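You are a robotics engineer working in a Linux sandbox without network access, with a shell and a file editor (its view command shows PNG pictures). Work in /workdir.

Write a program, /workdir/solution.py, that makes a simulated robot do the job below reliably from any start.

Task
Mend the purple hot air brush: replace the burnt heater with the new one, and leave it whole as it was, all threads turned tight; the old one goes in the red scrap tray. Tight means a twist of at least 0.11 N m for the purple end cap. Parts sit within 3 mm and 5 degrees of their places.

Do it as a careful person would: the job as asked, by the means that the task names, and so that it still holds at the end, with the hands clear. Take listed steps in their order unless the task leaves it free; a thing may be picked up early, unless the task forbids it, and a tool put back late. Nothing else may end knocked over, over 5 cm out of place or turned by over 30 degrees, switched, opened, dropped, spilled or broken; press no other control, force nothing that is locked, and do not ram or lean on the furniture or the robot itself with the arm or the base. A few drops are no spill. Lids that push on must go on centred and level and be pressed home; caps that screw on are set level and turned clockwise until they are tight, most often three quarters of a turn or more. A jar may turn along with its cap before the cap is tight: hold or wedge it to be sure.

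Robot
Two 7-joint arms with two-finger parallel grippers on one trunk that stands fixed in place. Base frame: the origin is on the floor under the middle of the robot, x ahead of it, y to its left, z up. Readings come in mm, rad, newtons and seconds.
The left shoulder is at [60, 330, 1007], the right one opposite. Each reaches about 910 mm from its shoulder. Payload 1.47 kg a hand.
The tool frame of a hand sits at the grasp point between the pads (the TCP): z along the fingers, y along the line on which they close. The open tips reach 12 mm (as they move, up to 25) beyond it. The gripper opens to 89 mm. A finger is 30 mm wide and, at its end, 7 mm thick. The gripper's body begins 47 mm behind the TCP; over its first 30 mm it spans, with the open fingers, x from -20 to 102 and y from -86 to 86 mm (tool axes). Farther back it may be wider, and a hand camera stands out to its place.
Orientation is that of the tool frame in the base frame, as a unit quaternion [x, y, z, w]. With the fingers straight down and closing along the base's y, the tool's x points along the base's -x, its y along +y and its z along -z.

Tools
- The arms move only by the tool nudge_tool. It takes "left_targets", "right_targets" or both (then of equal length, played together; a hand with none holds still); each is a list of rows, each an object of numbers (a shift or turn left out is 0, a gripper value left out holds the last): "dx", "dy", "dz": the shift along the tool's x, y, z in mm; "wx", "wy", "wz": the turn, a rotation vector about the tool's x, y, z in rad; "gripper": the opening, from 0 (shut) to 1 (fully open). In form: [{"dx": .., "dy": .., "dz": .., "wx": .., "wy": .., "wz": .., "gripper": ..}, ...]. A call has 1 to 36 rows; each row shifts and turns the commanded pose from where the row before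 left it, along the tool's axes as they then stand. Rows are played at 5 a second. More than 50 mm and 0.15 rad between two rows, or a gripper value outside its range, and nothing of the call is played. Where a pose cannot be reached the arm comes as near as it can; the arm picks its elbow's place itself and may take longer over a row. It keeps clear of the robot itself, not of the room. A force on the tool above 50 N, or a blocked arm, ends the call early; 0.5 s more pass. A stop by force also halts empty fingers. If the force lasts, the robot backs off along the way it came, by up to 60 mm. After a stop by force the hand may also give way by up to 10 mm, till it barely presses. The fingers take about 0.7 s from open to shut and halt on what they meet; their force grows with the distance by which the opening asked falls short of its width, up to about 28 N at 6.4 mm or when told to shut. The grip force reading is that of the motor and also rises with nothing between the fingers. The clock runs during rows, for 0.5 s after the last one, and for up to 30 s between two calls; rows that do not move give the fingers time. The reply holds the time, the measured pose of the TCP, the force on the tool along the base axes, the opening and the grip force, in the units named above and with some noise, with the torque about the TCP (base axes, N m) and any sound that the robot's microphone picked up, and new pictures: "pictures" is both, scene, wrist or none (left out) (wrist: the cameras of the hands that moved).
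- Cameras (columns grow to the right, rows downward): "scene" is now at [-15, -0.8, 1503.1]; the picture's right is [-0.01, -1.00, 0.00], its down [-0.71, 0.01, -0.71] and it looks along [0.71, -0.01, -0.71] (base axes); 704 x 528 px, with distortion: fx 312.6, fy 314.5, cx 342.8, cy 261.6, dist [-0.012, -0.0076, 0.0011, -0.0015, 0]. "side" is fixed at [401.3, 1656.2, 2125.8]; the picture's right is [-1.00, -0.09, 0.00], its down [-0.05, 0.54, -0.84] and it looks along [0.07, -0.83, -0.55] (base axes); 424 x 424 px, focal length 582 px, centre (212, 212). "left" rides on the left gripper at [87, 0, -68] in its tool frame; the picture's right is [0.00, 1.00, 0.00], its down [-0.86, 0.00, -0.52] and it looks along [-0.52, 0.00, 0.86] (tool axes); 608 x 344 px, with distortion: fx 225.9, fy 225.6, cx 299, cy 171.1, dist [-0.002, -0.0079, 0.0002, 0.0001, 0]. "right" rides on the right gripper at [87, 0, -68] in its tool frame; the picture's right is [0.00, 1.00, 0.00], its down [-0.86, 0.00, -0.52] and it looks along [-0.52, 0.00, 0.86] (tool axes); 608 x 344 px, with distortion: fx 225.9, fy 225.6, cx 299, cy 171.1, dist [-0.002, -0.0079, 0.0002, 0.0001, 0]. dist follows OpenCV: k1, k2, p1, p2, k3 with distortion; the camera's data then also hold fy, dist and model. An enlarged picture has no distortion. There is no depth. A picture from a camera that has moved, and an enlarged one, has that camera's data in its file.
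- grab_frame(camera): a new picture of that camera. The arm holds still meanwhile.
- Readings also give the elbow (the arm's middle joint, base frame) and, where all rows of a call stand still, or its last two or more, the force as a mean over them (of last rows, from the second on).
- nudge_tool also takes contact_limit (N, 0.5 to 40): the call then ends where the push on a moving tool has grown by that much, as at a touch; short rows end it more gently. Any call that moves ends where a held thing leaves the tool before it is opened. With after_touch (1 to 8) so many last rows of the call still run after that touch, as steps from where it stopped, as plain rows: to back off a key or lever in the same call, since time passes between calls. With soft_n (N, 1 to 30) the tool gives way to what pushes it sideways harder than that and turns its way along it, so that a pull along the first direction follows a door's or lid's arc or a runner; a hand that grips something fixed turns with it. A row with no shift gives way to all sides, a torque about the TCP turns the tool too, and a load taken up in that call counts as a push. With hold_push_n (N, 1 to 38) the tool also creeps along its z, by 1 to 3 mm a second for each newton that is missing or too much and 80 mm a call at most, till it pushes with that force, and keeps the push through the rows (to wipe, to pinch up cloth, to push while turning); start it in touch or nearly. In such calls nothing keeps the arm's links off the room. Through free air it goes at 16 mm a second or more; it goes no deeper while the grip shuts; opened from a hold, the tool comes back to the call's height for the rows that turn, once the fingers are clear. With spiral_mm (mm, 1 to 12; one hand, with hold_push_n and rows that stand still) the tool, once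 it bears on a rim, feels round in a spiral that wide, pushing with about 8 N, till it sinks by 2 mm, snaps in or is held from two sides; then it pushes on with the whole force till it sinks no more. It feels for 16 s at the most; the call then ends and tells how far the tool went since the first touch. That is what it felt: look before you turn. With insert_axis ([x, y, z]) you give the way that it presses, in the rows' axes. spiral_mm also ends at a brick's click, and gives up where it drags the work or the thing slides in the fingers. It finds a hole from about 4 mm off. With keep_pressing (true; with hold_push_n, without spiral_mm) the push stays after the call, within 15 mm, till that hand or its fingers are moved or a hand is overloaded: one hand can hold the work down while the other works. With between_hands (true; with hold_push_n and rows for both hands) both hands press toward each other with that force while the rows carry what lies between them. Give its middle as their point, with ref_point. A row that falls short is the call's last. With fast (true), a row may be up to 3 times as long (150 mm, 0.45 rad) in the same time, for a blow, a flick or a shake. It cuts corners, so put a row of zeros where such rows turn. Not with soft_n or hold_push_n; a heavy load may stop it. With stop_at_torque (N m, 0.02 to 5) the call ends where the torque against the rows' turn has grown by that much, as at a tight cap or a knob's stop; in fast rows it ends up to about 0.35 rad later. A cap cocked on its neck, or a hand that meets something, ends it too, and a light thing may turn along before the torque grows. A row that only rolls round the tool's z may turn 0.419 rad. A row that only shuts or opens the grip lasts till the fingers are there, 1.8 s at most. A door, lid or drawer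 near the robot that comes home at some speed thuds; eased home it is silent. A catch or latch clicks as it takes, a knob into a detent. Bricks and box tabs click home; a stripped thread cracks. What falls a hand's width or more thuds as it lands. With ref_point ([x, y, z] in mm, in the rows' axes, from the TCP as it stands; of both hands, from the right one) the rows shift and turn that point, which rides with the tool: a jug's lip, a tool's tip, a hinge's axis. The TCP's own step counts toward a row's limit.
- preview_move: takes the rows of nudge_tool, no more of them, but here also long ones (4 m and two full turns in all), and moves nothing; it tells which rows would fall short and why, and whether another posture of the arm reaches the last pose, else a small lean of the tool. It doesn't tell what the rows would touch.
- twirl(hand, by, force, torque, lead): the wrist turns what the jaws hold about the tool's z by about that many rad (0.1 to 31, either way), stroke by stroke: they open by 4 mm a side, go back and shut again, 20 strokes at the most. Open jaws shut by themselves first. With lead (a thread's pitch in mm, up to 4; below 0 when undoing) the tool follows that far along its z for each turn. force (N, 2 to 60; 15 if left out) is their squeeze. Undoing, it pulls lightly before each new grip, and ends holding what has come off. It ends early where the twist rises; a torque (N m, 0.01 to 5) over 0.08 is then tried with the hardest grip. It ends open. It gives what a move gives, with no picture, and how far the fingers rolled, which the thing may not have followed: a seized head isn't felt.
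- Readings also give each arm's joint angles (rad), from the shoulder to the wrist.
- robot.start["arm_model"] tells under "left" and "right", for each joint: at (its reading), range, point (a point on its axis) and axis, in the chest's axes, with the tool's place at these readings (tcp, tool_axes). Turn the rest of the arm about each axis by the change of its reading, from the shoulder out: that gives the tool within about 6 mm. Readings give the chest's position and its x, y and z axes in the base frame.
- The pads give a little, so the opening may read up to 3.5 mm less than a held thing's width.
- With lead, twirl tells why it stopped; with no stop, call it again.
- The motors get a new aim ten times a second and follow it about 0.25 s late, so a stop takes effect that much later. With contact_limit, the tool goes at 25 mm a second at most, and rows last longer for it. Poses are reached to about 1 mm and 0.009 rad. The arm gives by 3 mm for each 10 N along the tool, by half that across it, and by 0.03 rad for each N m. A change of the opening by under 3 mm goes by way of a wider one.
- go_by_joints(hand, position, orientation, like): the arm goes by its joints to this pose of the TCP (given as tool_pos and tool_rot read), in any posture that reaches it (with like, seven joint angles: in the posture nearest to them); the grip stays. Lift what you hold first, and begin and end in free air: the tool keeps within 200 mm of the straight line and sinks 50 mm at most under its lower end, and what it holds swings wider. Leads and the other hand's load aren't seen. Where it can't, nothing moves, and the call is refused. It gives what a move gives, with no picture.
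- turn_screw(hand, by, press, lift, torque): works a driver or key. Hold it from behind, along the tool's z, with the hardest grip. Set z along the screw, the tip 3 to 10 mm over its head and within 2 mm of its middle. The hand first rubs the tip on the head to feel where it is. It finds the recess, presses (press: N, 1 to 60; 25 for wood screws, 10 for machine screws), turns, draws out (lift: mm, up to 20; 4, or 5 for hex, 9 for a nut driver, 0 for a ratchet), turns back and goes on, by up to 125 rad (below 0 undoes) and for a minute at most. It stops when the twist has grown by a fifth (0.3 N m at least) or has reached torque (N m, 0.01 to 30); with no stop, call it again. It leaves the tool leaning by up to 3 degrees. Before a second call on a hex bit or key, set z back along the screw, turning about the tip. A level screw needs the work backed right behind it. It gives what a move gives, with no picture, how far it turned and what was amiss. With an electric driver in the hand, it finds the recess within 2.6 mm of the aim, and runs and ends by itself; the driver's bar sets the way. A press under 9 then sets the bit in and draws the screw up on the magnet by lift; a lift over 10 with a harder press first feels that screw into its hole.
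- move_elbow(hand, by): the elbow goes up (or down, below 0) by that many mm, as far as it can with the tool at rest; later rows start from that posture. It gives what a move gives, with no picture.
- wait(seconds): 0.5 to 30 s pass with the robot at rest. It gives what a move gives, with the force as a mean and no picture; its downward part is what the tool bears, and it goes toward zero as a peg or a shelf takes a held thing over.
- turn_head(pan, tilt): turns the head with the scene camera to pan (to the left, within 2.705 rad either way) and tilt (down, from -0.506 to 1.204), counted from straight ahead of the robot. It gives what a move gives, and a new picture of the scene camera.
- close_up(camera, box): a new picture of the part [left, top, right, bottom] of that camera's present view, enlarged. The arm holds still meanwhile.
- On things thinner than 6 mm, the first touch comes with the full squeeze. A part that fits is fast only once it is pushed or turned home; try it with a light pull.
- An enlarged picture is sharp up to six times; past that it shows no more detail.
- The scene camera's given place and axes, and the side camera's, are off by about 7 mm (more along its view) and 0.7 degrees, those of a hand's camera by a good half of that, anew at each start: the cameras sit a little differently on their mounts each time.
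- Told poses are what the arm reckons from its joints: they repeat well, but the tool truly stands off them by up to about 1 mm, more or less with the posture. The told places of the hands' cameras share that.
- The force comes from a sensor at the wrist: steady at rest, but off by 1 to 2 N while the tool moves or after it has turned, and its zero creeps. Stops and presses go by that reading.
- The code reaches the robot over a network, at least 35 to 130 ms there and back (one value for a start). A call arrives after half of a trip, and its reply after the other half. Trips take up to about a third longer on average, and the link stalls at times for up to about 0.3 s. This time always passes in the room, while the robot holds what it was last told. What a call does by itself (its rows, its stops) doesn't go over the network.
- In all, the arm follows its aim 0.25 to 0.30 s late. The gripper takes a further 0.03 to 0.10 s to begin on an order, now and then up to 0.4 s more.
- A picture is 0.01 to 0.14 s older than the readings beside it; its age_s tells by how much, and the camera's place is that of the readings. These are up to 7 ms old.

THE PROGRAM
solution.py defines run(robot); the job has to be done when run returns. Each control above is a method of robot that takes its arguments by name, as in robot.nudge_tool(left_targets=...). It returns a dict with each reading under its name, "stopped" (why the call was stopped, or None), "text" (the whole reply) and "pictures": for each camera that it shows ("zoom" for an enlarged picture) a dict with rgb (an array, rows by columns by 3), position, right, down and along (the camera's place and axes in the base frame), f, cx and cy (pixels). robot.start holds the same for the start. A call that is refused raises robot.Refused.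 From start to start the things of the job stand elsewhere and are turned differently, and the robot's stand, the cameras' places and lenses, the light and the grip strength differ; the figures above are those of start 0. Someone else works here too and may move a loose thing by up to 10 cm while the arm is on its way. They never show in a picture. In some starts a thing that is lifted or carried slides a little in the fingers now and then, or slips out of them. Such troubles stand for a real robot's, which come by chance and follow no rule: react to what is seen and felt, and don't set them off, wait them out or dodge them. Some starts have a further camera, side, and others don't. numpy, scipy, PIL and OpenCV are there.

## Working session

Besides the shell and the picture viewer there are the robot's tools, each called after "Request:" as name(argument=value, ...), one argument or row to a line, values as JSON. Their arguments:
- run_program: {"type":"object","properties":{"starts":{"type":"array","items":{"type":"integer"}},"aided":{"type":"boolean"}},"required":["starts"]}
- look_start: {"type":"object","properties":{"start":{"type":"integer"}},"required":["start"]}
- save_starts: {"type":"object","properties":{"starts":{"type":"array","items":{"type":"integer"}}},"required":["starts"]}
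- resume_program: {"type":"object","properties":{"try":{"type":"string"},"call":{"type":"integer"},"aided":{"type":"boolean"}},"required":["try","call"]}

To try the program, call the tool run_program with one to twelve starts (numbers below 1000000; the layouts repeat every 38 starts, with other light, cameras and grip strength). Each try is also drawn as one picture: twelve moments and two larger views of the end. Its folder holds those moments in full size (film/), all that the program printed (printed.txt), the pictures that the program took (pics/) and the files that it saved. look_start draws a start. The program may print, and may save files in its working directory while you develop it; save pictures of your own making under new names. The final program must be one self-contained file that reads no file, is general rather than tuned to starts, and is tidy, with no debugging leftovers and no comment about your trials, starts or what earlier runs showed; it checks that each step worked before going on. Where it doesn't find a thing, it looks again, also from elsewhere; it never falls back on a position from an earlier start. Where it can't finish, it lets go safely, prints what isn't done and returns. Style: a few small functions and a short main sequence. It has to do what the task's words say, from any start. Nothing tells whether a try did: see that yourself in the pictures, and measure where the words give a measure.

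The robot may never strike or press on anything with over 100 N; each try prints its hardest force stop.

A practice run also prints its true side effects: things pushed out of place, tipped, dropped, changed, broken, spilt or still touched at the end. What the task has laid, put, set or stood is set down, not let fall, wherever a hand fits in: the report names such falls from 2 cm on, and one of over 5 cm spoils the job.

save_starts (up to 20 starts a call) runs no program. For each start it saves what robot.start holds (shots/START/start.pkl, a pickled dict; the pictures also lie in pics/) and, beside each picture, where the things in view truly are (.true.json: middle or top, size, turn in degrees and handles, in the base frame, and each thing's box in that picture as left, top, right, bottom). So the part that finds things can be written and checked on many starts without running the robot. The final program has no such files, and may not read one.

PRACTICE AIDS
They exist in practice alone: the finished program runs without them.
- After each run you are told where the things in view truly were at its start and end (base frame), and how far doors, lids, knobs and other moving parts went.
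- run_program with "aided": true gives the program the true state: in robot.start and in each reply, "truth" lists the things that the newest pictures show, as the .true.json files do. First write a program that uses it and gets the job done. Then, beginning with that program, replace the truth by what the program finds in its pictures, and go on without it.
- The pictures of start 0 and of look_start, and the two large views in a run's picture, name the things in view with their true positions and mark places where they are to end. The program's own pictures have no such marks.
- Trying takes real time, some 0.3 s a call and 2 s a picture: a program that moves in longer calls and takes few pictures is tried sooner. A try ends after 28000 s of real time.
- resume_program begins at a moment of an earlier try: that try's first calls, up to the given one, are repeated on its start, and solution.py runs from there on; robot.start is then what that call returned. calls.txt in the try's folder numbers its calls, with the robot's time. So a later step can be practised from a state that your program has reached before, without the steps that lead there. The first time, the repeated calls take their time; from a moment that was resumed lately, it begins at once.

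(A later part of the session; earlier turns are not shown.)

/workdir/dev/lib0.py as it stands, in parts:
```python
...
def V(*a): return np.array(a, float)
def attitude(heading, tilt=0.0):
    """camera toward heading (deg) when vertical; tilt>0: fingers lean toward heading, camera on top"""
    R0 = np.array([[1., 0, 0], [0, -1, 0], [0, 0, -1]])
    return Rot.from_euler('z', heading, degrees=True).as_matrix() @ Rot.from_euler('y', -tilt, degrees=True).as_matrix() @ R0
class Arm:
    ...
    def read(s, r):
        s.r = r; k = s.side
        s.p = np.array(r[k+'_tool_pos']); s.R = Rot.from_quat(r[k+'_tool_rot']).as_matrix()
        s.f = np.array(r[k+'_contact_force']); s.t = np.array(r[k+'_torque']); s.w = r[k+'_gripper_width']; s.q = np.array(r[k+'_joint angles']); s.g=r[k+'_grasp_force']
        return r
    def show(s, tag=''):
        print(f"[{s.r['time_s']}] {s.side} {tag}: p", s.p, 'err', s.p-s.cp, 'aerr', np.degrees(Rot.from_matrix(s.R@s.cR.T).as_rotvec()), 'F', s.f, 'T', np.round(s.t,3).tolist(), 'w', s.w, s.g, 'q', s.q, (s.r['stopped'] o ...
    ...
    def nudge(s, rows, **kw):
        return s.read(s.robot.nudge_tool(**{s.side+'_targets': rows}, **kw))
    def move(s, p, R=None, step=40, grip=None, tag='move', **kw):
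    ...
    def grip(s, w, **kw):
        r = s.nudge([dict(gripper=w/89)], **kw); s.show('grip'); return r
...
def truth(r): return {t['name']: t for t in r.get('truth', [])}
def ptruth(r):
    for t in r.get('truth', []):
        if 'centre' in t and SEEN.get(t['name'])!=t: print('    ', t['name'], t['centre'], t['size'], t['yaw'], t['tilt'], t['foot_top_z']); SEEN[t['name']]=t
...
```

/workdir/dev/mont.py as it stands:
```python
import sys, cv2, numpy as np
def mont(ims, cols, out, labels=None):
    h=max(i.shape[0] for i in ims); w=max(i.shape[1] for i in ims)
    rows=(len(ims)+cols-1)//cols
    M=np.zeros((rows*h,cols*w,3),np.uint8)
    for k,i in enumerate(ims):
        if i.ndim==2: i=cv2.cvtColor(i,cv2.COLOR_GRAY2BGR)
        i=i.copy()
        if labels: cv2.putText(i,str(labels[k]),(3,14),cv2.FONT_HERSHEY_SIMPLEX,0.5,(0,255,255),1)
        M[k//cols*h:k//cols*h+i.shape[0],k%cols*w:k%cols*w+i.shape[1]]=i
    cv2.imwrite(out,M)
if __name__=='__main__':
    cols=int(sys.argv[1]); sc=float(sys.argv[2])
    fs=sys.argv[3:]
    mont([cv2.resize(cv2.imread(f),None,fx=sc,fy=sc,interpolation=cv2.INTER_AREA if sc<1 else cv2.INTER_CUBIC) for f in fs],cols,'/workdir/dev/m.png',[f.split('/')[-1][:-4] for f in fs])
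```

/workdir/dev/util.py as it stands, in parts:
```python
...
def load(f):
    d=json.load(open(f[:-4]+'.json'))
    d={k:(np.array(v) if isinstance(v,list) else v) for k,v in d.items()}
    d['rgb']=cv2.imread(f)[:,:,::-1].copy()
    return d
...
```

Request:
run_program(
  starts=[1,7],
  aided=true,
)

```text
start 1: the program ran to its end; ended at 426 s after 235 calls; force stops 0; side effects: none; picture: runs/013_start1/film.png
truly, at the start (base frame, mm): bristle barrel middle [620.0, 140.0, 924.0], turned -90.0 degrees; new heater middle [557.0, 11.0, 800.0], turned 168.0 degrees; purple end cap middle [620.0, 140.0, 987.0], turned -90.0 degrees; scrap top [725.0, -80.0, 766.0], turned -90.0 degrees
truly, at the end (base frame, mm): bristle barrel middle [621.0, 140.0, 931.0], turned 121.0 degrees; new heater middle [620.0, 140.0, 919.0], turned 167.0 degrees; purple end cap middle [620.0, 140.0, 993.0], turned 179.0 degrees; burnt heater middle [725.0, -80.0, 804.0], turned -90.0 degrees; scrap top [725.0, -80.0, 766.0], turned -90.0 degrees; purple brush handle middle [619.0, 140.0, 879.0], turned -90.0 degrees; brush leaflet middle [665.0, -446.0, 883.0], turned -71.0 degrees
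 2.77 -0.61 -2.13  1.38 -0.51  1.43  2.54] None []
     bristle barrel [620.0, 140.0, 931.0] [47.0, 47.0, 100.0] -179.0 0 [880.0, 981.0]
[411.3] left screw: p [ 619.6  139.5 1005. ] err [0. 0. 0.] aerr [0. 0. 0.] F [-0.2  0.7  4.8] T [0.0, 0.22, 0.1] w 34.3 27.7 q [ 2.63 -1.06 -1.5   1.32 -1.09  1.76 -1.92] None []
     bristle barrel [621.0, 140.0, 931.0] [47.0, 47.0, 100.0] 121.0 0 [881.0, 981.0]
     new heater [620.0, 140.0, 919.0] [27.0, 26.0, 76.0] 167.0 0 [881.0, 957.0]
     purple end cap [620.0, 140.0, 993.0] [34.0, 34.0, 25.0] 178.0 0 [981.0, 1006.0]
     purple brush handle [619.0, 140.0, 879.0] [43.0, 45.0, 220.0] -90.0 0 [769.0, 989.0]
[412.7] left grip: p [ 619.7  139.6 1005. ] err [0.1 0.1 0. ] aerr [-0.   -0.   -0.34] F [0.6 0.3 0.3] T [-0.05, 0.09, -0.01] w 46.2 0.0 q [ 2.63 -1.06 -1.5   1.32 -1.09  1.76 -1.92] None []
[416.6] left move: p [ 620.5  140.6 1002.2] err [0.5 0.6 0.1] aerr [-0.03  0.16  0.11] F [0.3 0.3 0.3] T [-0.06, 0.05, -0.02] w 46.2 0.1 q [ 2.77 -0.61 -2.13  1.38 -0.52  1.43  2.55] None []
[417.6] left grip: p [ 620.5  140.6 1002.3] err [0.35 0.42 0.17] aerr [ 0.01 -0.05  0.08] F [0.3 0.3 0.5] T [-0.05, 0.03, -0.01] w 35.4 28.2 q [ 2.77 -0.61 -2.13  1.38 -0.52  1.43  2.55] None []
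[418.4] left screw: p [ 620.7  140.5 1002.3] err [0. 0. 0.] aerr [0. 0. 0.] F [0.6 0.5 0.3] T [-0.03, 0.0, -0.15] w 35.4 27.2 q [ 2.76 -0.62 -2.11  1.38 -0.53  1.43  2.53] stopped in row 2 (left hand): the torque grew by the amount asked; the commanded pose is now the measured one ['stopped in row 2 (left hand): the torque grew by the amount asked; the commanded pose is now the measured one']
[419.6] left rest: p [ 620.8  140.4 1002.3] err [ 0.1 -0.1  0. ] aerr [-0.09  0.07  0.16] F [0.7 0.4 0.5] T [-0.01, 0.01, -0.08] w 35.4 27.3 q [ 2.76 -0.62 -2.11  1.38 -0.53  1.43  2.54] None []
[420.6] left grip: p [ 620.8  140.4 1002.4] err [ 0.1 -0.1  0.1] aerr [0.07 0.09 0.16] F [0.4 0.1 0.3] T [-0.03, 0.06, -0.01] w 49.6 0.0 q [ 2.76 -0.62 -2.11  1.38 -0.53  1.43  2.54] None []
     purple end cap [620.0, 140.0, 993.0] [34.0, 34.0, 25.0] 179.0 0 [981.0, 1006.0]
[421.8] left move: p [ 619.8  139.5 1050. ] err [-0.2 -0.5  0. ] aerr [-0.16 -0.03 -0.  ] F [0.4 0.1 0.1] T [-0.01, 0.08, -0.01] w 49.6 0.1 q [ 2.81 -0.61 -2.1   1.23 -0.52  1.56  2.52] None []
[426.0] left move: p [ 399.8  301.1 1100.4] err [-0.2  1.1  0.4] aerr [ 0.11 -0.03 -0.02] F [-0.1 -0.1  0.2] T [-0.01, 0.02, -0.02] w 49.6 0.0 q [ 1.57 -0.99 -0.82  2.03 -0.69  1.84  0.3 ] None []
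PIC end

start 7: the program ran to its end; ended at 327 s after 214 calls; force stops 0; side effects: none; picture: runs/013_start7/film.png
truly, at the start (base frame, mm): bristle barrel middle [570.0, 90.0, 924.0], turned -90.0 degrees; new heater middle [495.0, 146.0, 800.0], turned 102.0 degrees; purple end cap middle [570.0, 90.0, 987.0], turned -90.0 degrees; scrap top [624.0, -101.0, 766.0], turned 92.0 degrees; purple brush handle middle [569.0, 90.0, 872.0], turned -90.0 degrees
truly, at the end (base frame, mm): bristle barrel middle [570.0, 90.0, 930.0], turned -95.0 degrees; new heater middle [570.0, 90.0, 918.0], turned 41.0 degrees; purple end cap middle [570.0, 89.0, 993.0], turned -4.0 degrees; burnt heater middle [624.0, -100.0, 804.0], turned -90.0 degrees; scrap top [624.0, -101.0, 766.0], turned 92.0 degrees; brush leaflet middle [620.0, -468.0, 883.0], turned -76.0 degrees; purple brush handle middle [569.0, 90.0, 878.0], turned -90.0 degrees; red scrap tray middle [624.0, -101.0, 777.0], turned 92.0 degrees
70.7   89.5 1005.1] err [0. 0. 0.] aerr [0. 0. 0.] F [ 0.  -0.4  2.4] T [0.0, 0.0, 0.0] w 34.3 25.3 q [ 0.54  0.3  -0.12  1.55  0.03  1.29 -2.38] None []
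     bristle barrel [570.0, 90.0, 930.0] [47.0, 47.0, 100.0] -90.0 0 [880.0, 980.0]
     new heater [570.0, 90.0, 918.0] [27.0, 26.0, 76.0] 42.0 0 [880.0, 956.0]
     purple end cap [570.0, 89.0, 993.0] [34.0, 34.0, 25.0] -1.0 0 [981.0, 1006.0]
     purple brush handle [569.0, 90.0, 878.0] [43.0, 45.0, 220.0] -90.0 0 [768.0, 988.0]
[313.7] left grip: p [ 569.2   88.8 1002. ] err [-1.5 -0.7 -3.1] aerr [0. 0. 0.] F [-0.4  0.4 -1.7] T [-0.08, -0.05, 0.0] w 46.3 0.1 q [ 0.54  0.3  -0.12  1.56  0.03  1.28 -2.37] None []
[317.5] left move: p [ 569.1   89.4 1001.9] err [-0.9 -0.6 -0.2] aerr [ 0.16  0.03 -0.46] F [-0.3  0.  -0.7] T [-0.01, -0.04, 0.01] w 46.3 0.1 q [ 1.01  0.38 -0.7   1.55  0.24  1.31  2.19] None []
[319.0] left grip: p [ 570.    89.9 1003.6] err [0.27 0.08 1.56] aerr [-0.43 -0.16 -0.23] F [-0.4  0.   2.2] T [-0.01, 0.03, 0.0] w 34.1 25.3 q [ 1.01  0.37 -0.7   1.55  0.25  1.31  2.19] None []
[319.9] left screw: p [ 570.    89.7 1004. ] err [0. 0. 0.] aerr [0. 0. 0.] F [-0.3  0.1  0. ] T [-0.04, 0.05, 0.02] w 34.1 25.0 q [ 1.    0.37 -0.68  1.55  0.24  1.31  2.14] stopped in row 2 (left hand): the torque grew by the amount asked; the commanded pose is now the measured one ['stopped in row 2 (left hand): the torque grew by the amount asked; the commanded pose is now the measured one']
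     bristle barrel [570.0, 90.0, 930.0] [47.0, 47.0, 100.0] -95.0 0 [880.0, 980.0]
     new heater [570.0, 90.0, 918.0] [27.0, 26.0, 76.0] 41.0 0 [880.0, 956.0]
     purple end cap [570.0, 89.0, 993.0] [34.0, 34.0, 25.0] -4.0 0 [981.0, 1006.0]
[321.1] left rest: p [ 570.    89.6 1004. ] err [ 0.  -0.1  0. ] aerr [-0.   -0.   -0.16] F [-0.3  0.  -0.1] T [-0.06, 0.06, 0.02] w 34.1 24.7 q [ 1.    0.37 -0.68  1.55  0.24  1.31  2.14] None []
[322.1] left grip: p [ 570.    89.7 1004. ] err [0. 0. 0.] aerr [-0.   -0.   -0.16] F [-0.1  0.  -1. ] T [-0.01, 0.0, 0.01] w 49.7 0.0 q [ 1.    0.37 -0.68  1.55  0.24  1.31  2.14] None []
[323.1] left move: p [ 569.7   89.7 1050.2] err [-0.3 -0.3  0.2] aerr [ 0.09 -0.07  0.  ] F [-0.4  0.2 -1.5] T [-0.03, -0.06, 0.02] w 49.7 0.1 q [ 0.97  0.36 -0.68  1.42  0.23  1.44  2.15] None []
[327.0] left move: p [ 399.6  299.8 1099.5] err [-0.4 -0.2 -0.5] aerr [-0.17 -0.19 -0.02] F [-0.1  0.4  0. ] T [-0.04, -0.01, 0.01] w 49.7 0.0 q [ 1.08 -0.66 -0.68  2.08 -0.39  1.6  -0.02] None []
PIC end
```

```bash
cd /workdir; cat > dev/p.sh <<'EOF'
#!/bin/bash
d=${1:-$(ls -d /workdir/runs/* | tail -1)}
cat $d/printed.txt | sed -E "s/aerr \[[^]]*\]//; s/err \[[^]]*\]//; s/q \[[^]]*\]( None)?/ /; s/ \[\]$//; s/\['stopped in row[^']*'\]//; s/: the force on the tool changed.*//; s/; the commanded pose is now the measured one//; s/\[[0-9]+\.0, [0-9]+\.0, (100|76|25|15|220)\.0\]//; s/\.0\b//g; s/ +/ /g" | cut -c1-330
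EOF
dev/p.sh runs/013_start1 | grep -B1 "handle" | grep -v "^--" | cut -c1-90 | head -40; echo; dev/p.sh runs/013_start1 | sed -n '/over rod new/,$p' | grep -v "move.* w [0-9.]* [0-9.]* *$" | cut -c1-260
```

```text
[2.6] left move: p [ 540.4 200.2 1099.3] F [-0.2 -0.3 -0.2] T [0.04, -0.04, 0] w 50 0.1 
 purple brush handle [619, 140, 872] -90 0 [762, 982]
 purple end cap [620, 140, 988] 180 0 [975, 1000]
 purple brush handle [619, 140, 873] -90 0 [763, 983]
 purple end cap [620, 139, 990] 0 0 [977, 1002]
 purple brush handle [619, 140, 874] -90 0 [763, 984]
 purple end cap [620, 139, 990] 0 0 [977, 1003]
 purple brush handle [619, 140, 874] -90 0 [764, 984]
 bristle barrel [620, 141, 927] -90 0 [876, 977]
 purple brush handle [619, 140, 875] -90 0 [764, 985]
 purple end cap [620, 141, 992] -91 0 [979, 1004]
 purple brush handle [619, 140, 875] -90 0 [765, 985]
 bristle barrel [619, 140, 927] -90 0 [877, 978]
 purple brush handle [619, 140, 875] -90 0 [765, 986]
 bristle barrel [721, 391, 812] -90 0 [762, 862]
 purple brush handle [619, 140, 876] -90 0 [765, 986]
 air diffuser [569, 320, 770] -90 0 [762, 777]
 purple brush handle [619, 140, 876] -90 0 [766, 986]
[205.7] left grip: p [664.9 317.1 838. ] F [-0.2 0. 0.1] T [-0.02, -0.01, 0] w 24.1 28.1 
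 purple brush handle [619, 140, 876] -90 0 [766, 987]
 mica sleeve [619, 140, 921] -89 0 [883, 959]
 purple brush handle [619, 140, 877] -90 0 [766, 987]
[224.9] left grip: p [619.4 140.9 958.8] F [0. 0. 0.1] T [0, 0, 0] w 38.4 0 
 purple brush handle [619, 140, 877] -90 0 [767, 987]
 new heater [620, 142, 918] 168 1 [879, 956]
 purple brush handle [619, 141, 877] -90 1 [767, 988]
 bristle barrel [620, 144, 930] -91 1 [880, 981]
 purple brush handle [619, 142, 877] -90 1 [767, 988]
 new heater [617, 140, 918] 168 1 [879, 956]
 purple brush handle [617, 140, 878] -90 1 [767, 988]
 new heater [617, 141, 918] 168 2 [879, 956]
 purple brush handle [617, 141, 878] -90 2 [767, 988]
 new heater [621, 142, 918] 168 1 [880, 956]
 purple brush handle [620, 141, 878] -90 1 [767, 988]
 new heater [622, 143, 918] 168 2 [880, 957]
 purple brush handle [620, 142, 878] -90 2 [767, 989]
 new heater [621, 143, 918] 168 1 [880, 957]
 purple brush handle [620, 142, 878] -90 1 [767, 989]
 purple end cap [622, 142, 995] 179 1 [982, 1008]
 purple brush handle [620, 141, 878] -90 1 [768, 989]

PIC over rod new heater
 new heater [620, 140, 1026] 167 0 [988, 1064]
[196.9] left move: p [621.1 139.9 952.9] F [-0.1 -0.3 -0.2] T [0.01, 0, 0] w 18.7 27.8 stopped in row 20 (left hand)
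 new heater [620, 140, 917] 167 0 [879, 955]
[197.9] left grip: p [621. 140.2 953.7] F [ 0.3 -0.1 -0.1] T [0.02, 0.03, 0] w 32 0.1 
PIC seated new heater
PIC before mica sleeve
[205.7] left grip: p [664.9 317.1 838. ] F [-0.2 0. 0.1] T [-0.02, -0.01, 0] w 24.1 28.1 
 purple brush handle [619, 140, 876] -90 0 [766, 987]
PIC gripped mica sleeve
 mica sleeve [665, 316, 961] -89 0 [923, 999]
 mica sleeve [639, 217, 1037] -89 0 [999, 1075]
 mica sleeve [620, 140, 1038] -89 0 [999, 1076]
PIC over rod mica sleeve
 mica sleeve [620, 140, 1037] -89 0 [999, 1076]
 mica sleeve [619, 140, 1027] -89 0 [988, 1065]
[223.8] left move: p [619.4 140.9 958.8] F [ 0.1 -0.1 0.5] T [0.05, -0.04, 0.02] w 24.1 28.2 stopped in row 19 (left hand)
 mica sleeve [619, 140, 921] -89 0 [883, 959]
 purple brush handle [619, 140, 877] -90 0 [766, 987]
[224.9] left grip: p [619.4 140.9 958.8] F [0. 0. 0.1] T [0, 0, 0] w 38.4 0 
 purple brush handle [619, 140, 877] -90 0 [767, 987]
PIC seated mica sleeve
PIC before air diffuser
[231.6] left grip: p [569.1 320.5 793.2] F [ 0.1 -0.1 0. ] T [0.02, 0.02, 0.01] w 26.5 27.8 
 air diffuser [569, 320, 770] -90 0 [762, 777]
PIC gripped air diffuser
 air diffuser [570, 320, 977] -90 0 [969, 984]
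 air diffuser [599, 218, 1008] -90 0 [1000, 1015]
 air diffuser [620, 140, 1008] -90 0 [1000, 1015]
PIC over rod air diffuser
 air diffuser [620, 141, 996] -90 0 [988, 1004]
[242.8] left move: p [621.4 140.1 989.8] F [-0.1 0. 0.3] T [0, -0.02, 0.01] w 26.5 27.6 stopped in row 18 (left hand)
 mica sleeve [620, 140, 921] -89 0 [883, 959]
 air diffuser [621, 140, 966] -90 0 [959, 974]
[243.8] left grip: p [621.4 140.1 989.8] F [0. 0. 0.1] T [-0.01, 0, 0.01] w 39.1 0 
PIC seated air diffuser
PIC before bristle barrel
[251.3] left grip: p [720.5 390.5 857.7] F [-0.1 0. 2.1] T [-0.01, 0.01, 0] w 47.3 27.1 
 bristle barrel [720, 390, 812] -90 0 [762, 862]
PIC gripped bristle barrel
 bristle barrel [720, 391, 955] -90 0 [905, 1005]
 bristle barrel [649, 214, 1049] -90 0 [999, 1099]
 bristle barrel [619, 141, 1049] -90 0 [999, 1100]
PIC over rod bristle barrel
 bristle barrel [620, 141, 1039] -90 0 [989, 1089]
[269.5] left move: p [618.9 141. 980.4] F [ 0. -0.1 0.4] T [0.01, -0.05, 0] w 47.3 28.1 stopped in row 21 (left hand)
 mica sleeve [619, 140, 921] -89 0 [883, 959]
 air diffuser [619, 141, 967] -89 0 [959, 974]
 bristle barrel [619, 141, 929] -90 0 [879, 979]
 air diffuser [618, 141, 967] -89 0 [959, 974]
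 bristle barrel [618, 141, 931] -90 0 [880, 981]
 new heater [619, 140, 917] 167 0 [879, 955]
[287.8] left spiral: p [620.5 143.9 980.5] F [-0.9 -0.3 8.7] T [-0.16, 0.18, 0] w 47.3 28.2 ['the left tool went since the first touch: [2.1, 2.8, 0]']
 mica sleeve [620, 142, 922] -89 1 [883, 960]
 air diffuser [620, 144, 967] -89 1 [959, 975]
 bristle barrel [621, 143, 929] -92 0 [879, 980]
 new heater [620, 142, 918] 168 1 [879, 956]
 purple brush handle [619, 141, 877] -90 1 [767, 988]
[289] left move: p [620.5 144. 980.2] F [ 0.7 -1.8 -0.6] T [-0.13, -0.03, 0.02] w 47.3 27.4 stopped in row 3 (left hand)
 air diffuser [620, 143, 967] -89 1 [959, 975]
 bristle barrel [620, 143, 929] -92 1 [879, 980]
 new heater [620, 142, 918] 167 1 [879, 956]
 mica sleeve [620, 143, 922] -89 1 [883, 960]
 air diffuser [620, 144, 967] -89 1 [959, 975]
 bristle barrel [620, 144, 930] -91 1 [880, 981]
 purple brush handle [619, 142, 877] -90 1 [767, 988]
[307] left spiral: p [615.1 140.6 980.1] F [ 3.4 -3.7 7.6] T [-0.1, -0.17, -0.04] w 47.3 28.4 ['the left tool went since the first touch: [-5, -3.6, -0.1]']
 mica sleeve [616, 140, 922] -89 1 [883, 960]
 air diffuser [615, 140, 967] -89 1 [959, 975]
 bristle barrel [616, 140, 930] -93 1 [879, 980]
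 new heater [617, 140, 918] 168 1 [879, 956]
 purple brush handle [617, 140, 878] -90 1 [767, 988]
[308.3] left move: p [615. 142.2 980.4] F [ 2.5 -1.9 -0.2] T [-0.05, -0.12, 0] w 47.3 28 stopped in row 3 (left hand)
 mica sleeve [616, 141, 922] -89 2 [883, 960]
 air diffuser [615, 142, 967] -89 2 [959, 975]
 bristle barrel [616, 142, 930] -92 1 [879, 980]
 new heater [617, 141, 918] 168 2 [879, 956]
 purple brush handle [617, 141, 878] -90 2 [767, 988]
 mica sleeve [616, 142, 922] -89 2 [883, 960]
 bristle barrel [616, 142, 931] -92 1 [880, 981]
 new heater [617, 142, 918] 168 2 [879, 956]
[326.3] left spiral: p [622.3 144. 980. ] F [-7.2 -4.5 7.7] T [-0.41, 0.36, -0.05] w 47.3 27.6 ['the left tool went since the first touch: [7, 1, -0.1]']
 mica sleeve [620, 142, 922] -89 1 [884, 960]
 air diffuser [621, 143, 968] -89 1 [960, 975]
 bristle barrel [621, 143, 930] -93 1 [879, 981]
 new heater [621, 142, 918] 168 1 [880, 956]
 purple brush handle [620, 141, 878] -90 1 [767, 988]
[327.6] left move: p [623.3 144.4 979.6] F [-0.7 -0.9 0.5] T [-0.01, -0.03, -0.01] w 47.6 27.7 stopped in row 3 (left hand)
 mica sleeve [621, 143, 922] -89 2 [884, 960]
 air diffuser [622, 144, 968] -89 2 [959, 976]
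 bristle barrel [622, 144, 930] -92 2 [879, 981]
 new heater [622, 143, 918] 168 2 [880, 957]
 purple brush handle [620, 142, 878] -90 2 [767, 989]
 mica sleeve [622, 143, 922] -89 2 [884, 961]
 air diffuser [622, 144, 968] -89 2 [960, 976]
 bristle barrel [622, 143, 931] -92 2 [880, 982]
 new heater [622, 142, 918] 168 2 [880, 957]
[345.8] left spiral: p [622.3 145.3 979.3] F [-8.1 -3.9 8.7] T [-0.26, 0.41, -0.06] w 47.3 27.8 ['the left tool went since the first touch: [-1.1, 1.1, -0.3]']
 mica sleeve [620, 143, 922] -89 2 [884, 961]
 air diffuser [621, 145, 968] -89 2 [960, 976]
 bristle barrel [622, 144, 930] -93 1 [879, 981]
 new heater [621, 143, 918] 168 2 [880, 957]
[347.2] left grip: p [622.7 145. 979.4] F [-0.1 0.2 0.1] T [-0.03, 0, -0.02] w 60.9 0.2 
 mica sleeve [621, 143, 922] -89 1 [884, 961]
 air diffuser [621, 144, 968] -89 1 [960, 976]
 new heater [621, 143, 918] 168 1 [880, 957]
 purple brush handle [620, 142, 878] -90 1 [767, 989]
PIC seated bristle barrel
PIC before purple end cap
[355.1] left grip: p [569.5 393.7 789.1] F [0.3 0.1 0.2] T [-0.02, 0.05, -0.01] w 34 27.2 
 bristle barrel [621, 144, 930] -93 1 [879, 981]
 purple end cap [570, 393, 775] 39 0 [762, 787]
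PIC gripped purple end cap
 purple end cap [570, 393, 985] 39 0 [972, 997]
 purple end cap [605, 219, 1012] 39 0 [1000, 1025]
 purple end cap [621, 139, 1013] 39 0 [1000, 1026]
PIC over rod purple end cap
 purple end cap [619, 140, 1002] 39 0 [989, 1014]
 purple end cap [619, 141, 1004] 129 0 [991, 1016]
 bristle barrel [621, 144, 930] -93 1 [880, 981]
 new heater [621, 142, 918] 168 1 [880, 957]
 purple end cap [620, 141, 1001] 179 0 [988, 1013]
[371.6] left spiral: p [ 622.4 140.8 1009.9] F [0.5 0.7 0.4] T [-0.01, 0.02, -0.02] w 34 28 stopped in row 3 (left hand): it sank and bears again, or is held from two sides ['the left tool went since the first touch: [2.2, 0.8, -5.5]', 'stopped in row 3 (left 
 bristle barrel [621, 142, 930] -94 1 [880, 981]
 new heater [621, 141, 918] 168 1 [880, 957]
 purple end cap [622, 142, 995] 179 1 [982, 1008]
 purple brush handle [620, 141, 878] -90 1 [768, 989]
[375.8] left screw: p [ 622.5 140.1 1009. ] F [ 0.6 -0.2 4.4] T [-0.28, 0.09, 0.01] w 34 27.2 
 bristle barrel [621, 141, 930] -94 1 [880, 981]
 new heater [621, 140, 918] 168 1 [880, 957]
 purple end cap [622, 140, 995] -91 1 [982, 1007]
 purple brush handle [620, 140, 878] -90 1 [768, 989]
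[377.2] left grip: p [ 622.6 140.1 1009. ] F [0.5 0.3 0.2] T [-0.05, 0.09, -0.01] w 45.6 0 
 new heater [621, 140, 919] 168 1 [880, 957]
[382.3] left grip: p [ 620.8 140.2 1006.9] F [1. 0.5 0.5] T [-0.03, -0.06, -0.01] w 34.3 28.1 
 bristle barrel [621, 141, 930] -94 0 [880, 981]
 new heater [620, 140, 919] 168 0 [880, 957]
 purple end cap [621, 140, 995] -91 0 [982, 1007]
 purple brush handle [619, 140, 878] -90 0 [768, 988]
[386.5] left screw: p [ 619.5 139.5 1005.8] F [-0.5 1. 3.4] T [0.07, 0.2, 0.01] w 34.3 27.6 
 bristle barrel [620, 141, 930] -94 0 [880, 981]
 new heater [620, 140, 919] 167 0 [881, 957]
 purple end cap [620, 140, 994] -1 0 [982, 1007]
[387.9] left grip: p [ 620.4 139.7 1003.9] F [0.2 0.4 0.3] T [-0.06, 0.05, -0.01] w 46.2 0 
 purple end cap [620, 139, 994] -1 0 [982, 1007]
 purple brush handle [619, 140, 878] -90 0 [768, 989]
[393.3] left grip: p [ 619.9 139.3 1005. ] F [0.3 0.4 2.8] T [-0.01, 0.06, 0] w 34 28.1 
[398.7] left screw: p [ 619.2 139.3 1005.2] F [0.3 0.7 4.5] T [0, 0.1, 0.03] w 34 27.5 
 bristle barrel [619, 139, 931] -179 0 [880, 981]
 new heater [619, 140, 919] 167 0 [881, 957]
 purple end cap [619, 139, 994] 89 0 [981, 1006]
 purple brush handle [619, 140, 879] -90 0 [768, 989]
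[400.1] left grip: p [ 619.1 139.3 1005.1] F [0.1 0.6 0.4] T [-0.09, 0.03, 0] w 45.6 0 
[405.5] left grip: p [ 619.6 139.1 1003.6] F [0.4 0.2 0.5] T [-0.03, 0.04, -0.01] w 34.3 27.8 
 bristle barrel [620, 140, 931] -179 0 [880, 981]
[411.3] left screw: p [ 619.6 139.5 1005. ] F [-0.2 0.7 4.8] T [0, 0.22, 0.1] w 34.3 27.7 
 bristle barrel [621, 140, 931] 121 0 [881, 981]
 new heater [620, 140, 919] 167 0 [881, 957]
 purple end cap [620, 140, 993] 178 0 [981, 1006]
 purple brush handle [619, 140, 879] -90 0 [769, 989]
[412.7] left grip: p [ 619.7 139.6 1005. ] F [0.6 0.3 0.3] T [-0.05, 0.09, -0.01] w 46.2 0 
[417.6] left grip: p [ 620.5 140.6 1002.3] F [0.3 0.3 0.5] T [-0.05, 0.03, -0.01] w 35.4 28.2 
[418.4] left screw: p [ 620.7 140.5 1002.3] F [0.6 0.5 0.3] T [-0.03, 0, -0.15] w 35.4 27.2 stopped in row 2 (left hand): the torque grew by the amount asked 
[419.6] left rest: p [ 620.8 140.4 1002.3] F [0.7 0.4 0.5] T [-0.01, 0.01, -0.08] w 35.4 27.3 
[420.6] left grip: p [ 620.8 140.4 1002.4] F [0.4 0.1 0.3] T [-0.03, 0.06, -0.01] w 49.6 0 
 purple end cap [620, 140, 993] 179 0 [981, 1006]
PIC end
```

```bash
cd /workdir; dev/p.sh runs/013_start7 | grep -E "spiral|screw|LOST|MOVED|PLAN|pull|sound|heard|click" | cut -c1-230; dev/p.sh runs/013_start1 | grep -E "pull|PLAN|sound|heard|click"| cut -c1-200; ls runs/013_start7; du -sh runs/013_start7; df -h /workdir | tail -1
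cat > dev/lg.py <<'EOF'
import pickle,sys,cv2
sys.path.insert(0,'/workdir/dev')
from mont import mont
if __name__=='__main__':
    log=pickle.load(open(sys.argv[1]+'/log.pkl','rb')); sc=float(sys.argv[3]); keys=sys.argv[4:]
    sel=[(f'{i} {t}',r) for i,(t,r) in enumerate(log) if any(t.startswith(k) or k==str(i) for k in keys)]
    mont([cv2.resize(r['pictures']['zoom']['rgb'][:,:,::-1],None,fx=sc,fy=sc,interpolation=cv2.INTER_AREA) for t,r in sel],int(sys.argv[2]),'/workdir/dev/m.png',[t for t,r in sel])
EOF
python3 dev/lg.py runs/013_start7 4 0.6 cal above before "over rod" rod
```

```text
[45.3] left pull: p [ 569.7 89.6 1007.3] F [ 1.7 0.1 -7.4] T [-0.02, -0.22, 0.02] w 34.1 24.6 
[57.4] left pull: p [ 570.1 90.1 1009. ] F [ 0. -0.3 -4.4] T [0.05, 0.01, 0.02] w 34.3 24.6 
[68.7] left pull: p [ 570.2 89.8 1011.7] F [ 0.1 -0.3 0.6] T [0.05, 0.02, 0] w 34.1 24.9 
[152.2] right move: p [ 570.1 90.3 1070.5] F [ 0.3 0.2 -0.4] T [-0.17, 0.04, -0.16] w 18.7 24.5 ['heard: pop']
PLAN (19.4, 30, 20, np.float64(23.997422611928556))
[297.8] left spiral: p [ 568. 89.4 1009.2] F [2. 1.4 3.7] T [0.15, -0.13, -0.01] w 34.1 25.2 ['the left tool went since the first touch: [-2.5, -0.4, 0.1]']
[302] left screw: p [ 567.4 87.8 1008.8] F [0.7 1.4 3.3] T [0.09, -0.12, 0.02] w 34.1 24.6 
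[312.7] left screw: p [ 570.7 89.5 1005.1] F [ 0. -0.4 2.4] T [0, 0, 0] w 34.3 25.3 
[319.9] left screw: p [ 570. 89.7 1004. ] F [-0.3 0.1 0. ] T [-0.04, 0.05, 0.02] w 34.1 25 stopped in row 2 (left hand): the torque grew by the amount asked 
[44.2] left pull: p [ 620.1 139.5 1006.4] F [ 0. -0.2 -6.5] T [-0.04, -0.06, 0.01] w 34 27.3 
[55.4] left pull: p [ 620.7 140.1 1007.9] F [ 0.3 -0.3 -7.6] T [-0.01, -0.03, 0.01] w 34.3 27.8 
[67.7] left pull: p [ 619.2 139.6 1012.2] F [ 0.2 0.1 -0.3] T [0, 0.02, -0.01] w 34 28 
[157.2] right move: p [ 620.5 140.3 1070.2] F [1.1 0. 0.4] T [-0.08, 0.18, 0.11] w 18.7 27.8 ['heard: pop']
PLAN (20, -30, 20, np.float64(81.21727708819256))
calls.txt
film
film.png
log.pkl
pics
printed.txt
solution.py
56M	runs/013_start7
/dev/vda        252G  1.6G   80G   2% /
```

View /workdir/dev/m.png

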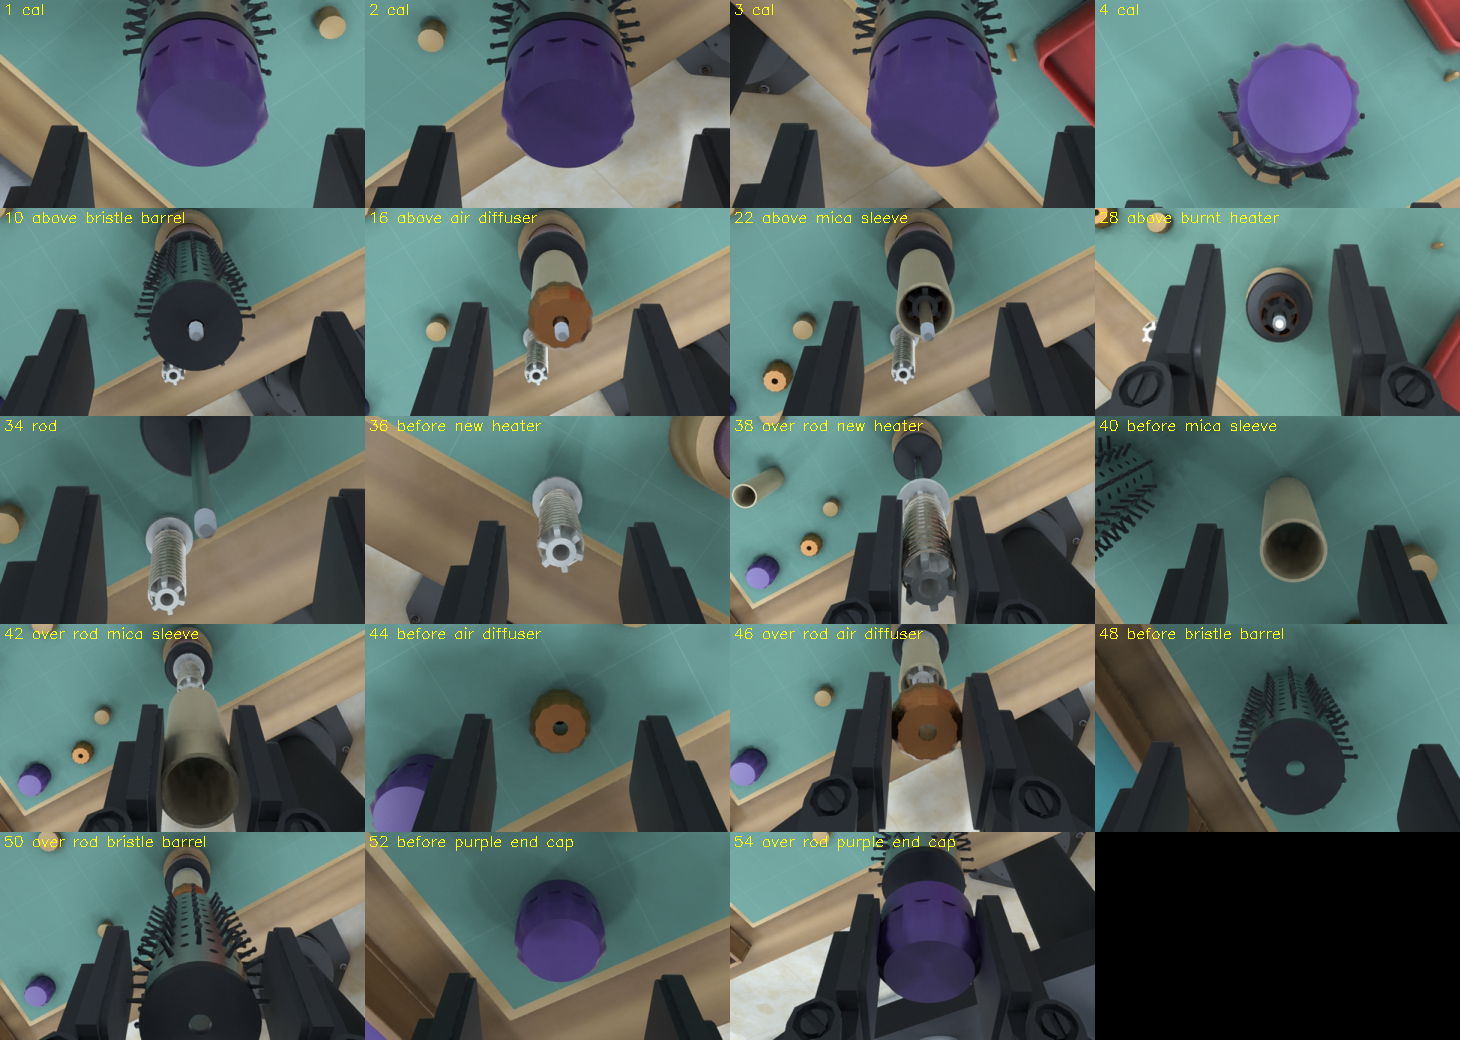

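```bash
cd /workdir; grep -n " 196.9 s" runs/013_start1/calls.txt; cat > dev/e2.py <<'EOF'
def run(robot):
    L = Arm(robot,'left')
    ptruth(robot.grab_frame(camera='left'))
    def dz(d,tag):
        v=L.R.T@V(0,0,d); L.nudge([dict(dx=v[0],dy=v[1],dz=v[2]),{},{}]); L.show(tag)
    dz(1,'up');dz(1,'up');dz(-2,'down')
    for k in range(9): dz(-1,'down')
    dz(7,'up')
    for k in range(10): dz(1,'up')
EOF
cat dev/lib0.py dev/e2.py > solution.py
```

```text
134:134 196.9 s nudge_tool
```

Request:
resume_program(
  try="013_start1",
  call=134,
  aided=true,
)

```text
start 1: the program ran to its end; ended at 225 s after 24 calls; force stops 0; side effects: hb heater is still touched; picture: runs/014_start1/film.png
truly, at the start (base frame, mm): bristle barrel middle [620.0, 140.0, 924.0], turned -90.0 degrees; new heater middle [557.0, 11.0, 800.0], turned 168.0 degrees; purple end cap middle [620.0, 140.0, 987.0], turned -90.0 degrees; scrap top [725.0, -80.0, 766.0], turned -90.0 degrees
truly, at the end (base frame, mm): mica sleeve middle [665.0, 316.0, 800.0], turned -90.0 degrees; air diffuser middle [569.0, 320.0, 769.0], turned -90.0 degrees; bristle barrel middle [721.0, 391.0, 812.0], turned -90.0 degrees; new heater middle [620.0, 140.0, 925.0], turned 167.0 degrees; purple end cap middle [570.0, 393.0, 774.0], turned 39.0 degrees; burnt heater middle [725.0, -80.0, 804.0], turned -90.0 degrees; scrap top [725.0, -80.0, 766.0], turned -90.0 degrees; purple brush handle middle [619.0, 140.0, 877.0], turned -90.0 degrees; brush repair board middle [670.0, 140.0, 777.0], turned -90.0 degrees; red scrap tray middle [725.0, -80.0, 777.0], turned -90.0 degrees; brush leaflet middle [665.0, -446.0, 883.0], turned -71.0 degrees
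q [ 2.31 -0.58 -1.83  1.92 -0.72  0.79  0.26] None []
     new heater [620.0, 140.0, 917.0] [27.0, 26.0, 76.0] 167.0 0 [879.0, 955.0]
[215.2] left up: p [621.1 139.5 953.6] err [ 0.3 -0.2  0.7] aerr [-0.03 -0.11  0.01] F [ 0.4 -0.4  0.8] T [-0.03, -0.11, 0.02] w 18.7 27.9 q [ 2.31 -0.58 -1.83  1.92 -0.72  0.8   0.26] None []
[216.4] left up: p [621.2 139.5 953.6] err [ 0.4 -0.2  0.7] aerr [-0.13  0.03  0.09] F [ 0.3 -0.4 -2.3] T [-0.03, -0.07, 0.01] w 18.7 27.9 q [ 2.31 -0.58 -1.83  1.92 -0.72  0.8   0.26] None []
[217.6] left up: p [621.4 139.6 953.7] err [ 0.6 -0.1  0.8] aerr [-0.13  0.03  0.09] F [ 0.1 -0.1 -5.5] T [-0.06, -0.04, 0.0] w 18.7 27.9 q [ 2.31 -0.58 -1.83  1.91 -0.71  0.8   0.25] None []
     new heater [620.0, 140.0, 917.0] [27.0, 26.0, 76.0] 167.0 0 [879.0, 956.0]
[218.8] left up: p [621.2 139.5 957. ] err [ 0.4 -0.2  4.1] aerr [-0.11  0.03 -0.02] F [ 0.3  0.  -0.2] T [0.0, 0.01, -0.01] w 18.7 28.0 q [ 2.31 -0.58 -1.83  1.91 -0.71  0.81  0.25] None ['heard: pop']
     new heater [620.0, 140.0, 921.0] [27.0, 26.0, 76.0] 167.0 0 [883.0, 959.0]
[220.0] left up: p [621.2 139.7 957.9] err [0.4 0.  5. ] aerr [ 0.03  0.11 -0.01] F [ 0.   0.  -0.4] T [-0.01, -0.01, 0.0] w 18.7 28.2 q [ 2.31 -0.58 -1.82  1.91 -0.71  0.81  0.25] None []
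     new heater [620.0, 140.0, 922.0] [27.0, 26.0, 76.0] 167.0 0 [884.0, 960.0]
     purple brush handle [619.0, 140.0, 877.0] [43.0, 45.0, 220.0] -90.0 0 [767.0, 988.0]
[221.2] left up: p [621.1 139.6 958.9] err [ 0.3 -0.1  6. ] aerr [0.01 0.13 0.13] F [ 0.2 -0.2 -0.7] T [0.02, 0.0, 0.0] w 18.7 28.0 q [ 2.31 -0.58 -1.82  1.91 -0.7   0.81  0.25] None []
     new heater [620.0, 140.0, 923.0] [27.0, 26.0, 76.0] 167.0 0 [884.0, 961.0]
[222.4] left up: p [621.1 139.5 959.9] err [ 0.3 -0.2  7. ] aerr [0.01 0.13 0.13] F [ 0.1  0.  -0.7] T [-0.01, 0.0, 0.0] w 18.7 27.8 q [ 2.31 -0.57 -1.82  1.9  -0.7   0.81  0.25] None []
     new heater [620.0, 140.0, 924.0] [27.0, 26.0, 76.0] 167.0 0 [885.0, 962.0]
[223.6] left up: p [621.3 139.6 960.7] err [ 0.5 -0.1  7.8] aerr [0.01 0.13 0.13] F [ 0.3  0.  -0.5] T [-0.01, 0.02, -0.01] w 18.7 28.5 q [ 2.31 -0.57 -1.82  1.9  -0.7   0.82  0.25] None []
     new heater [620.0, 140.0, 924.0] [27.0, 26.0, 76.0] 167.0 0 [886.0, 963.0]
[224.8] left up: p [621.5 139.7 961.7] err [0.7 0.  8.8] aerr [0.01 0.13 0.13] F [ 0.1 -0.1 -0.7] T [0.01, 0.0, 0.0] w 18.7 27.9 q [ 2.31 -0.57 -1.82  1.9  -0.7   0.82  0.25] None []
     new heater [620.0, 140.0, 925.0] [27.0, 26.0, 76.0] 167.0 0 [887.0, 963.0]
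```

```bash
cd /workdir; dev/p.sh | head -32
```

```text
 mica sleeve [665, 316, 800] -90 0 [762, 838]
 air diffuser [569, 320, 769] -90 0 [762, 777]
 bristle barrel [721, 391, 812] -90 0 [762, 862]
 new heater [620, 140, 917] 167 0 [879, 955]
 purple end cap [570, 393, 774] 39 0 [762, 787]
 burnt heater [725, -80, 804] -90 0 [766, 842]
 purple brush handle [619, 140, 876] -90 0 [766, 986]
 brush repair board [670, 140, 777] [600, 280, 54] -90 0 [750, 804]
 red scrap tray [725, -80, 777] [120, 120, 30] -90 0 [762, 792]
 brush leaflet [665, -446, 883] [420, 193, 265] -71 0 [750, 1015]
[198.2] left up: p [620.9 139.8 953. ] F [ 0. -0.2 -2.3] T [0.02, 0, 0.01] w 18.7 28.2 
 purple brush handle [619, 140, 876] -90 0 [766, 987]
[199.4] left up: p [620.9 139.8 953.1] F [-0.2 -0.1 -5.2] T [-0.02, -0.01, 0] w 18.7 27.5 
 purple brush handle [619, 140, 877] -90 0 [767, 987]
[200.6] left down: p [621.1 139.7 953.2] F [-0.4 0.3 -1.3] T [-0.01, 0.06, 0] w 18.7 27.8 
[201.8] left down: p [621. 139.7 953.2] F [-0.2 0.2 2.4] T [0.01, 0.04, 0] w 18.7 28 
[203] left down: p [621. 139.6 953.3] F [-0.5 0.4 4. ] T [0.05, 0.07, 0] w 18.7 28.4 
[204.2] left down: p [621.1 139.5 953.3] F [-0.8 0.7 5.6] T [0.08, 0.12, 0] w 18.7 27.6 
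[205.4] left down: p [621.2 139.3 953.4] F [-1.1 1.3 7.1] T [0.06, 0.15, -0.01] w 18.7 27.7 
[206.6] left down: p [621.3 139.2 953.4] F [-1. 0.7 7.1] T [0.1, 0.13, 0.01] w 18.7 27.8 
[207.9] left down: p [621.6 139.2 953.4] F [0.2 0.2 9.2] T [0.1, 0.12, 0.01] w 18.7 28.1 
 new heater [621, 140, 917] 167 0 [879, 955]
[209.1] left down: p [621.4 139.2 953.4] F [-0.5 0.5 9.4] T [0.06, 0.08, 0] w 18.7 27.7 
[210.3] left down: p [621.6 139.1 953.4] F [-1.1 0.8 12.3] T [0.11, 0.11, 0.01] w 18.7 27 
 new heater [621, 139, 917] 167 0 [879, 955]
 purple brush handle [620, 140, 877] -90 1 [767, 987]
[211.5] left down: p [621.8 138.8 953.4] F [-1.3 1.2 13.9] T [0.1, 0.14, 0] w 18.7 27.4 
 new heater [621, 139, 917] 167 1 [879, 955]
 purple brush handle [620, 139, 877] -90 1 [767, 987]
[212.7] left up: p [621.6 139.1 953.5] F [ 1.2 -0.7 2.7] T [-0.02, -0.11, 0.01] w 18.7 27.7 
 purple brush handle [619, 140, 877] -90 0 [767, 987]
[213.9] left up: p [621.1 139.5 953.5] F [ 2.3 -1.3 2.4] T [-0.08, -0.16, 0.01] w 18.7 28.3 
```

```bash
cd /workdir; cat > dev/e2.py <<'EOF'
def run(robot):
    T = truth(robot.start)
    L, Rr = Arm(robot,'left'), Arm(robot,'right')
    b = np.array(T['purple end cap']['centre']); b[2]=0
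    L.move(b+V(-60,60,1100), attitude(-90,0), grip=50); L.move(b+V(0,0,1050), attitude(-40,0),pictures='both')
    L.move(b+V(0,0,1006))
    L.grip(0)
    def turn(d): L.nudge([dict(wz=np.radians(d))]+[{}]*3); L.show('turn')
    if b[1]<100:
        for d in [-3]*5+[-10]*3+[10]*2+[3]*24: turn(d)
    else:
        for k in range(6): turn(-5)
        L.read(robot.wait(seconds=30)); L.show()
        for k in range(4): L.nudge([{}]*30,hold_push_n=30); L.show('push')
EOF
cat dev/lib0.py dev/e2.py > solution.py
```

```text
(no output)
```

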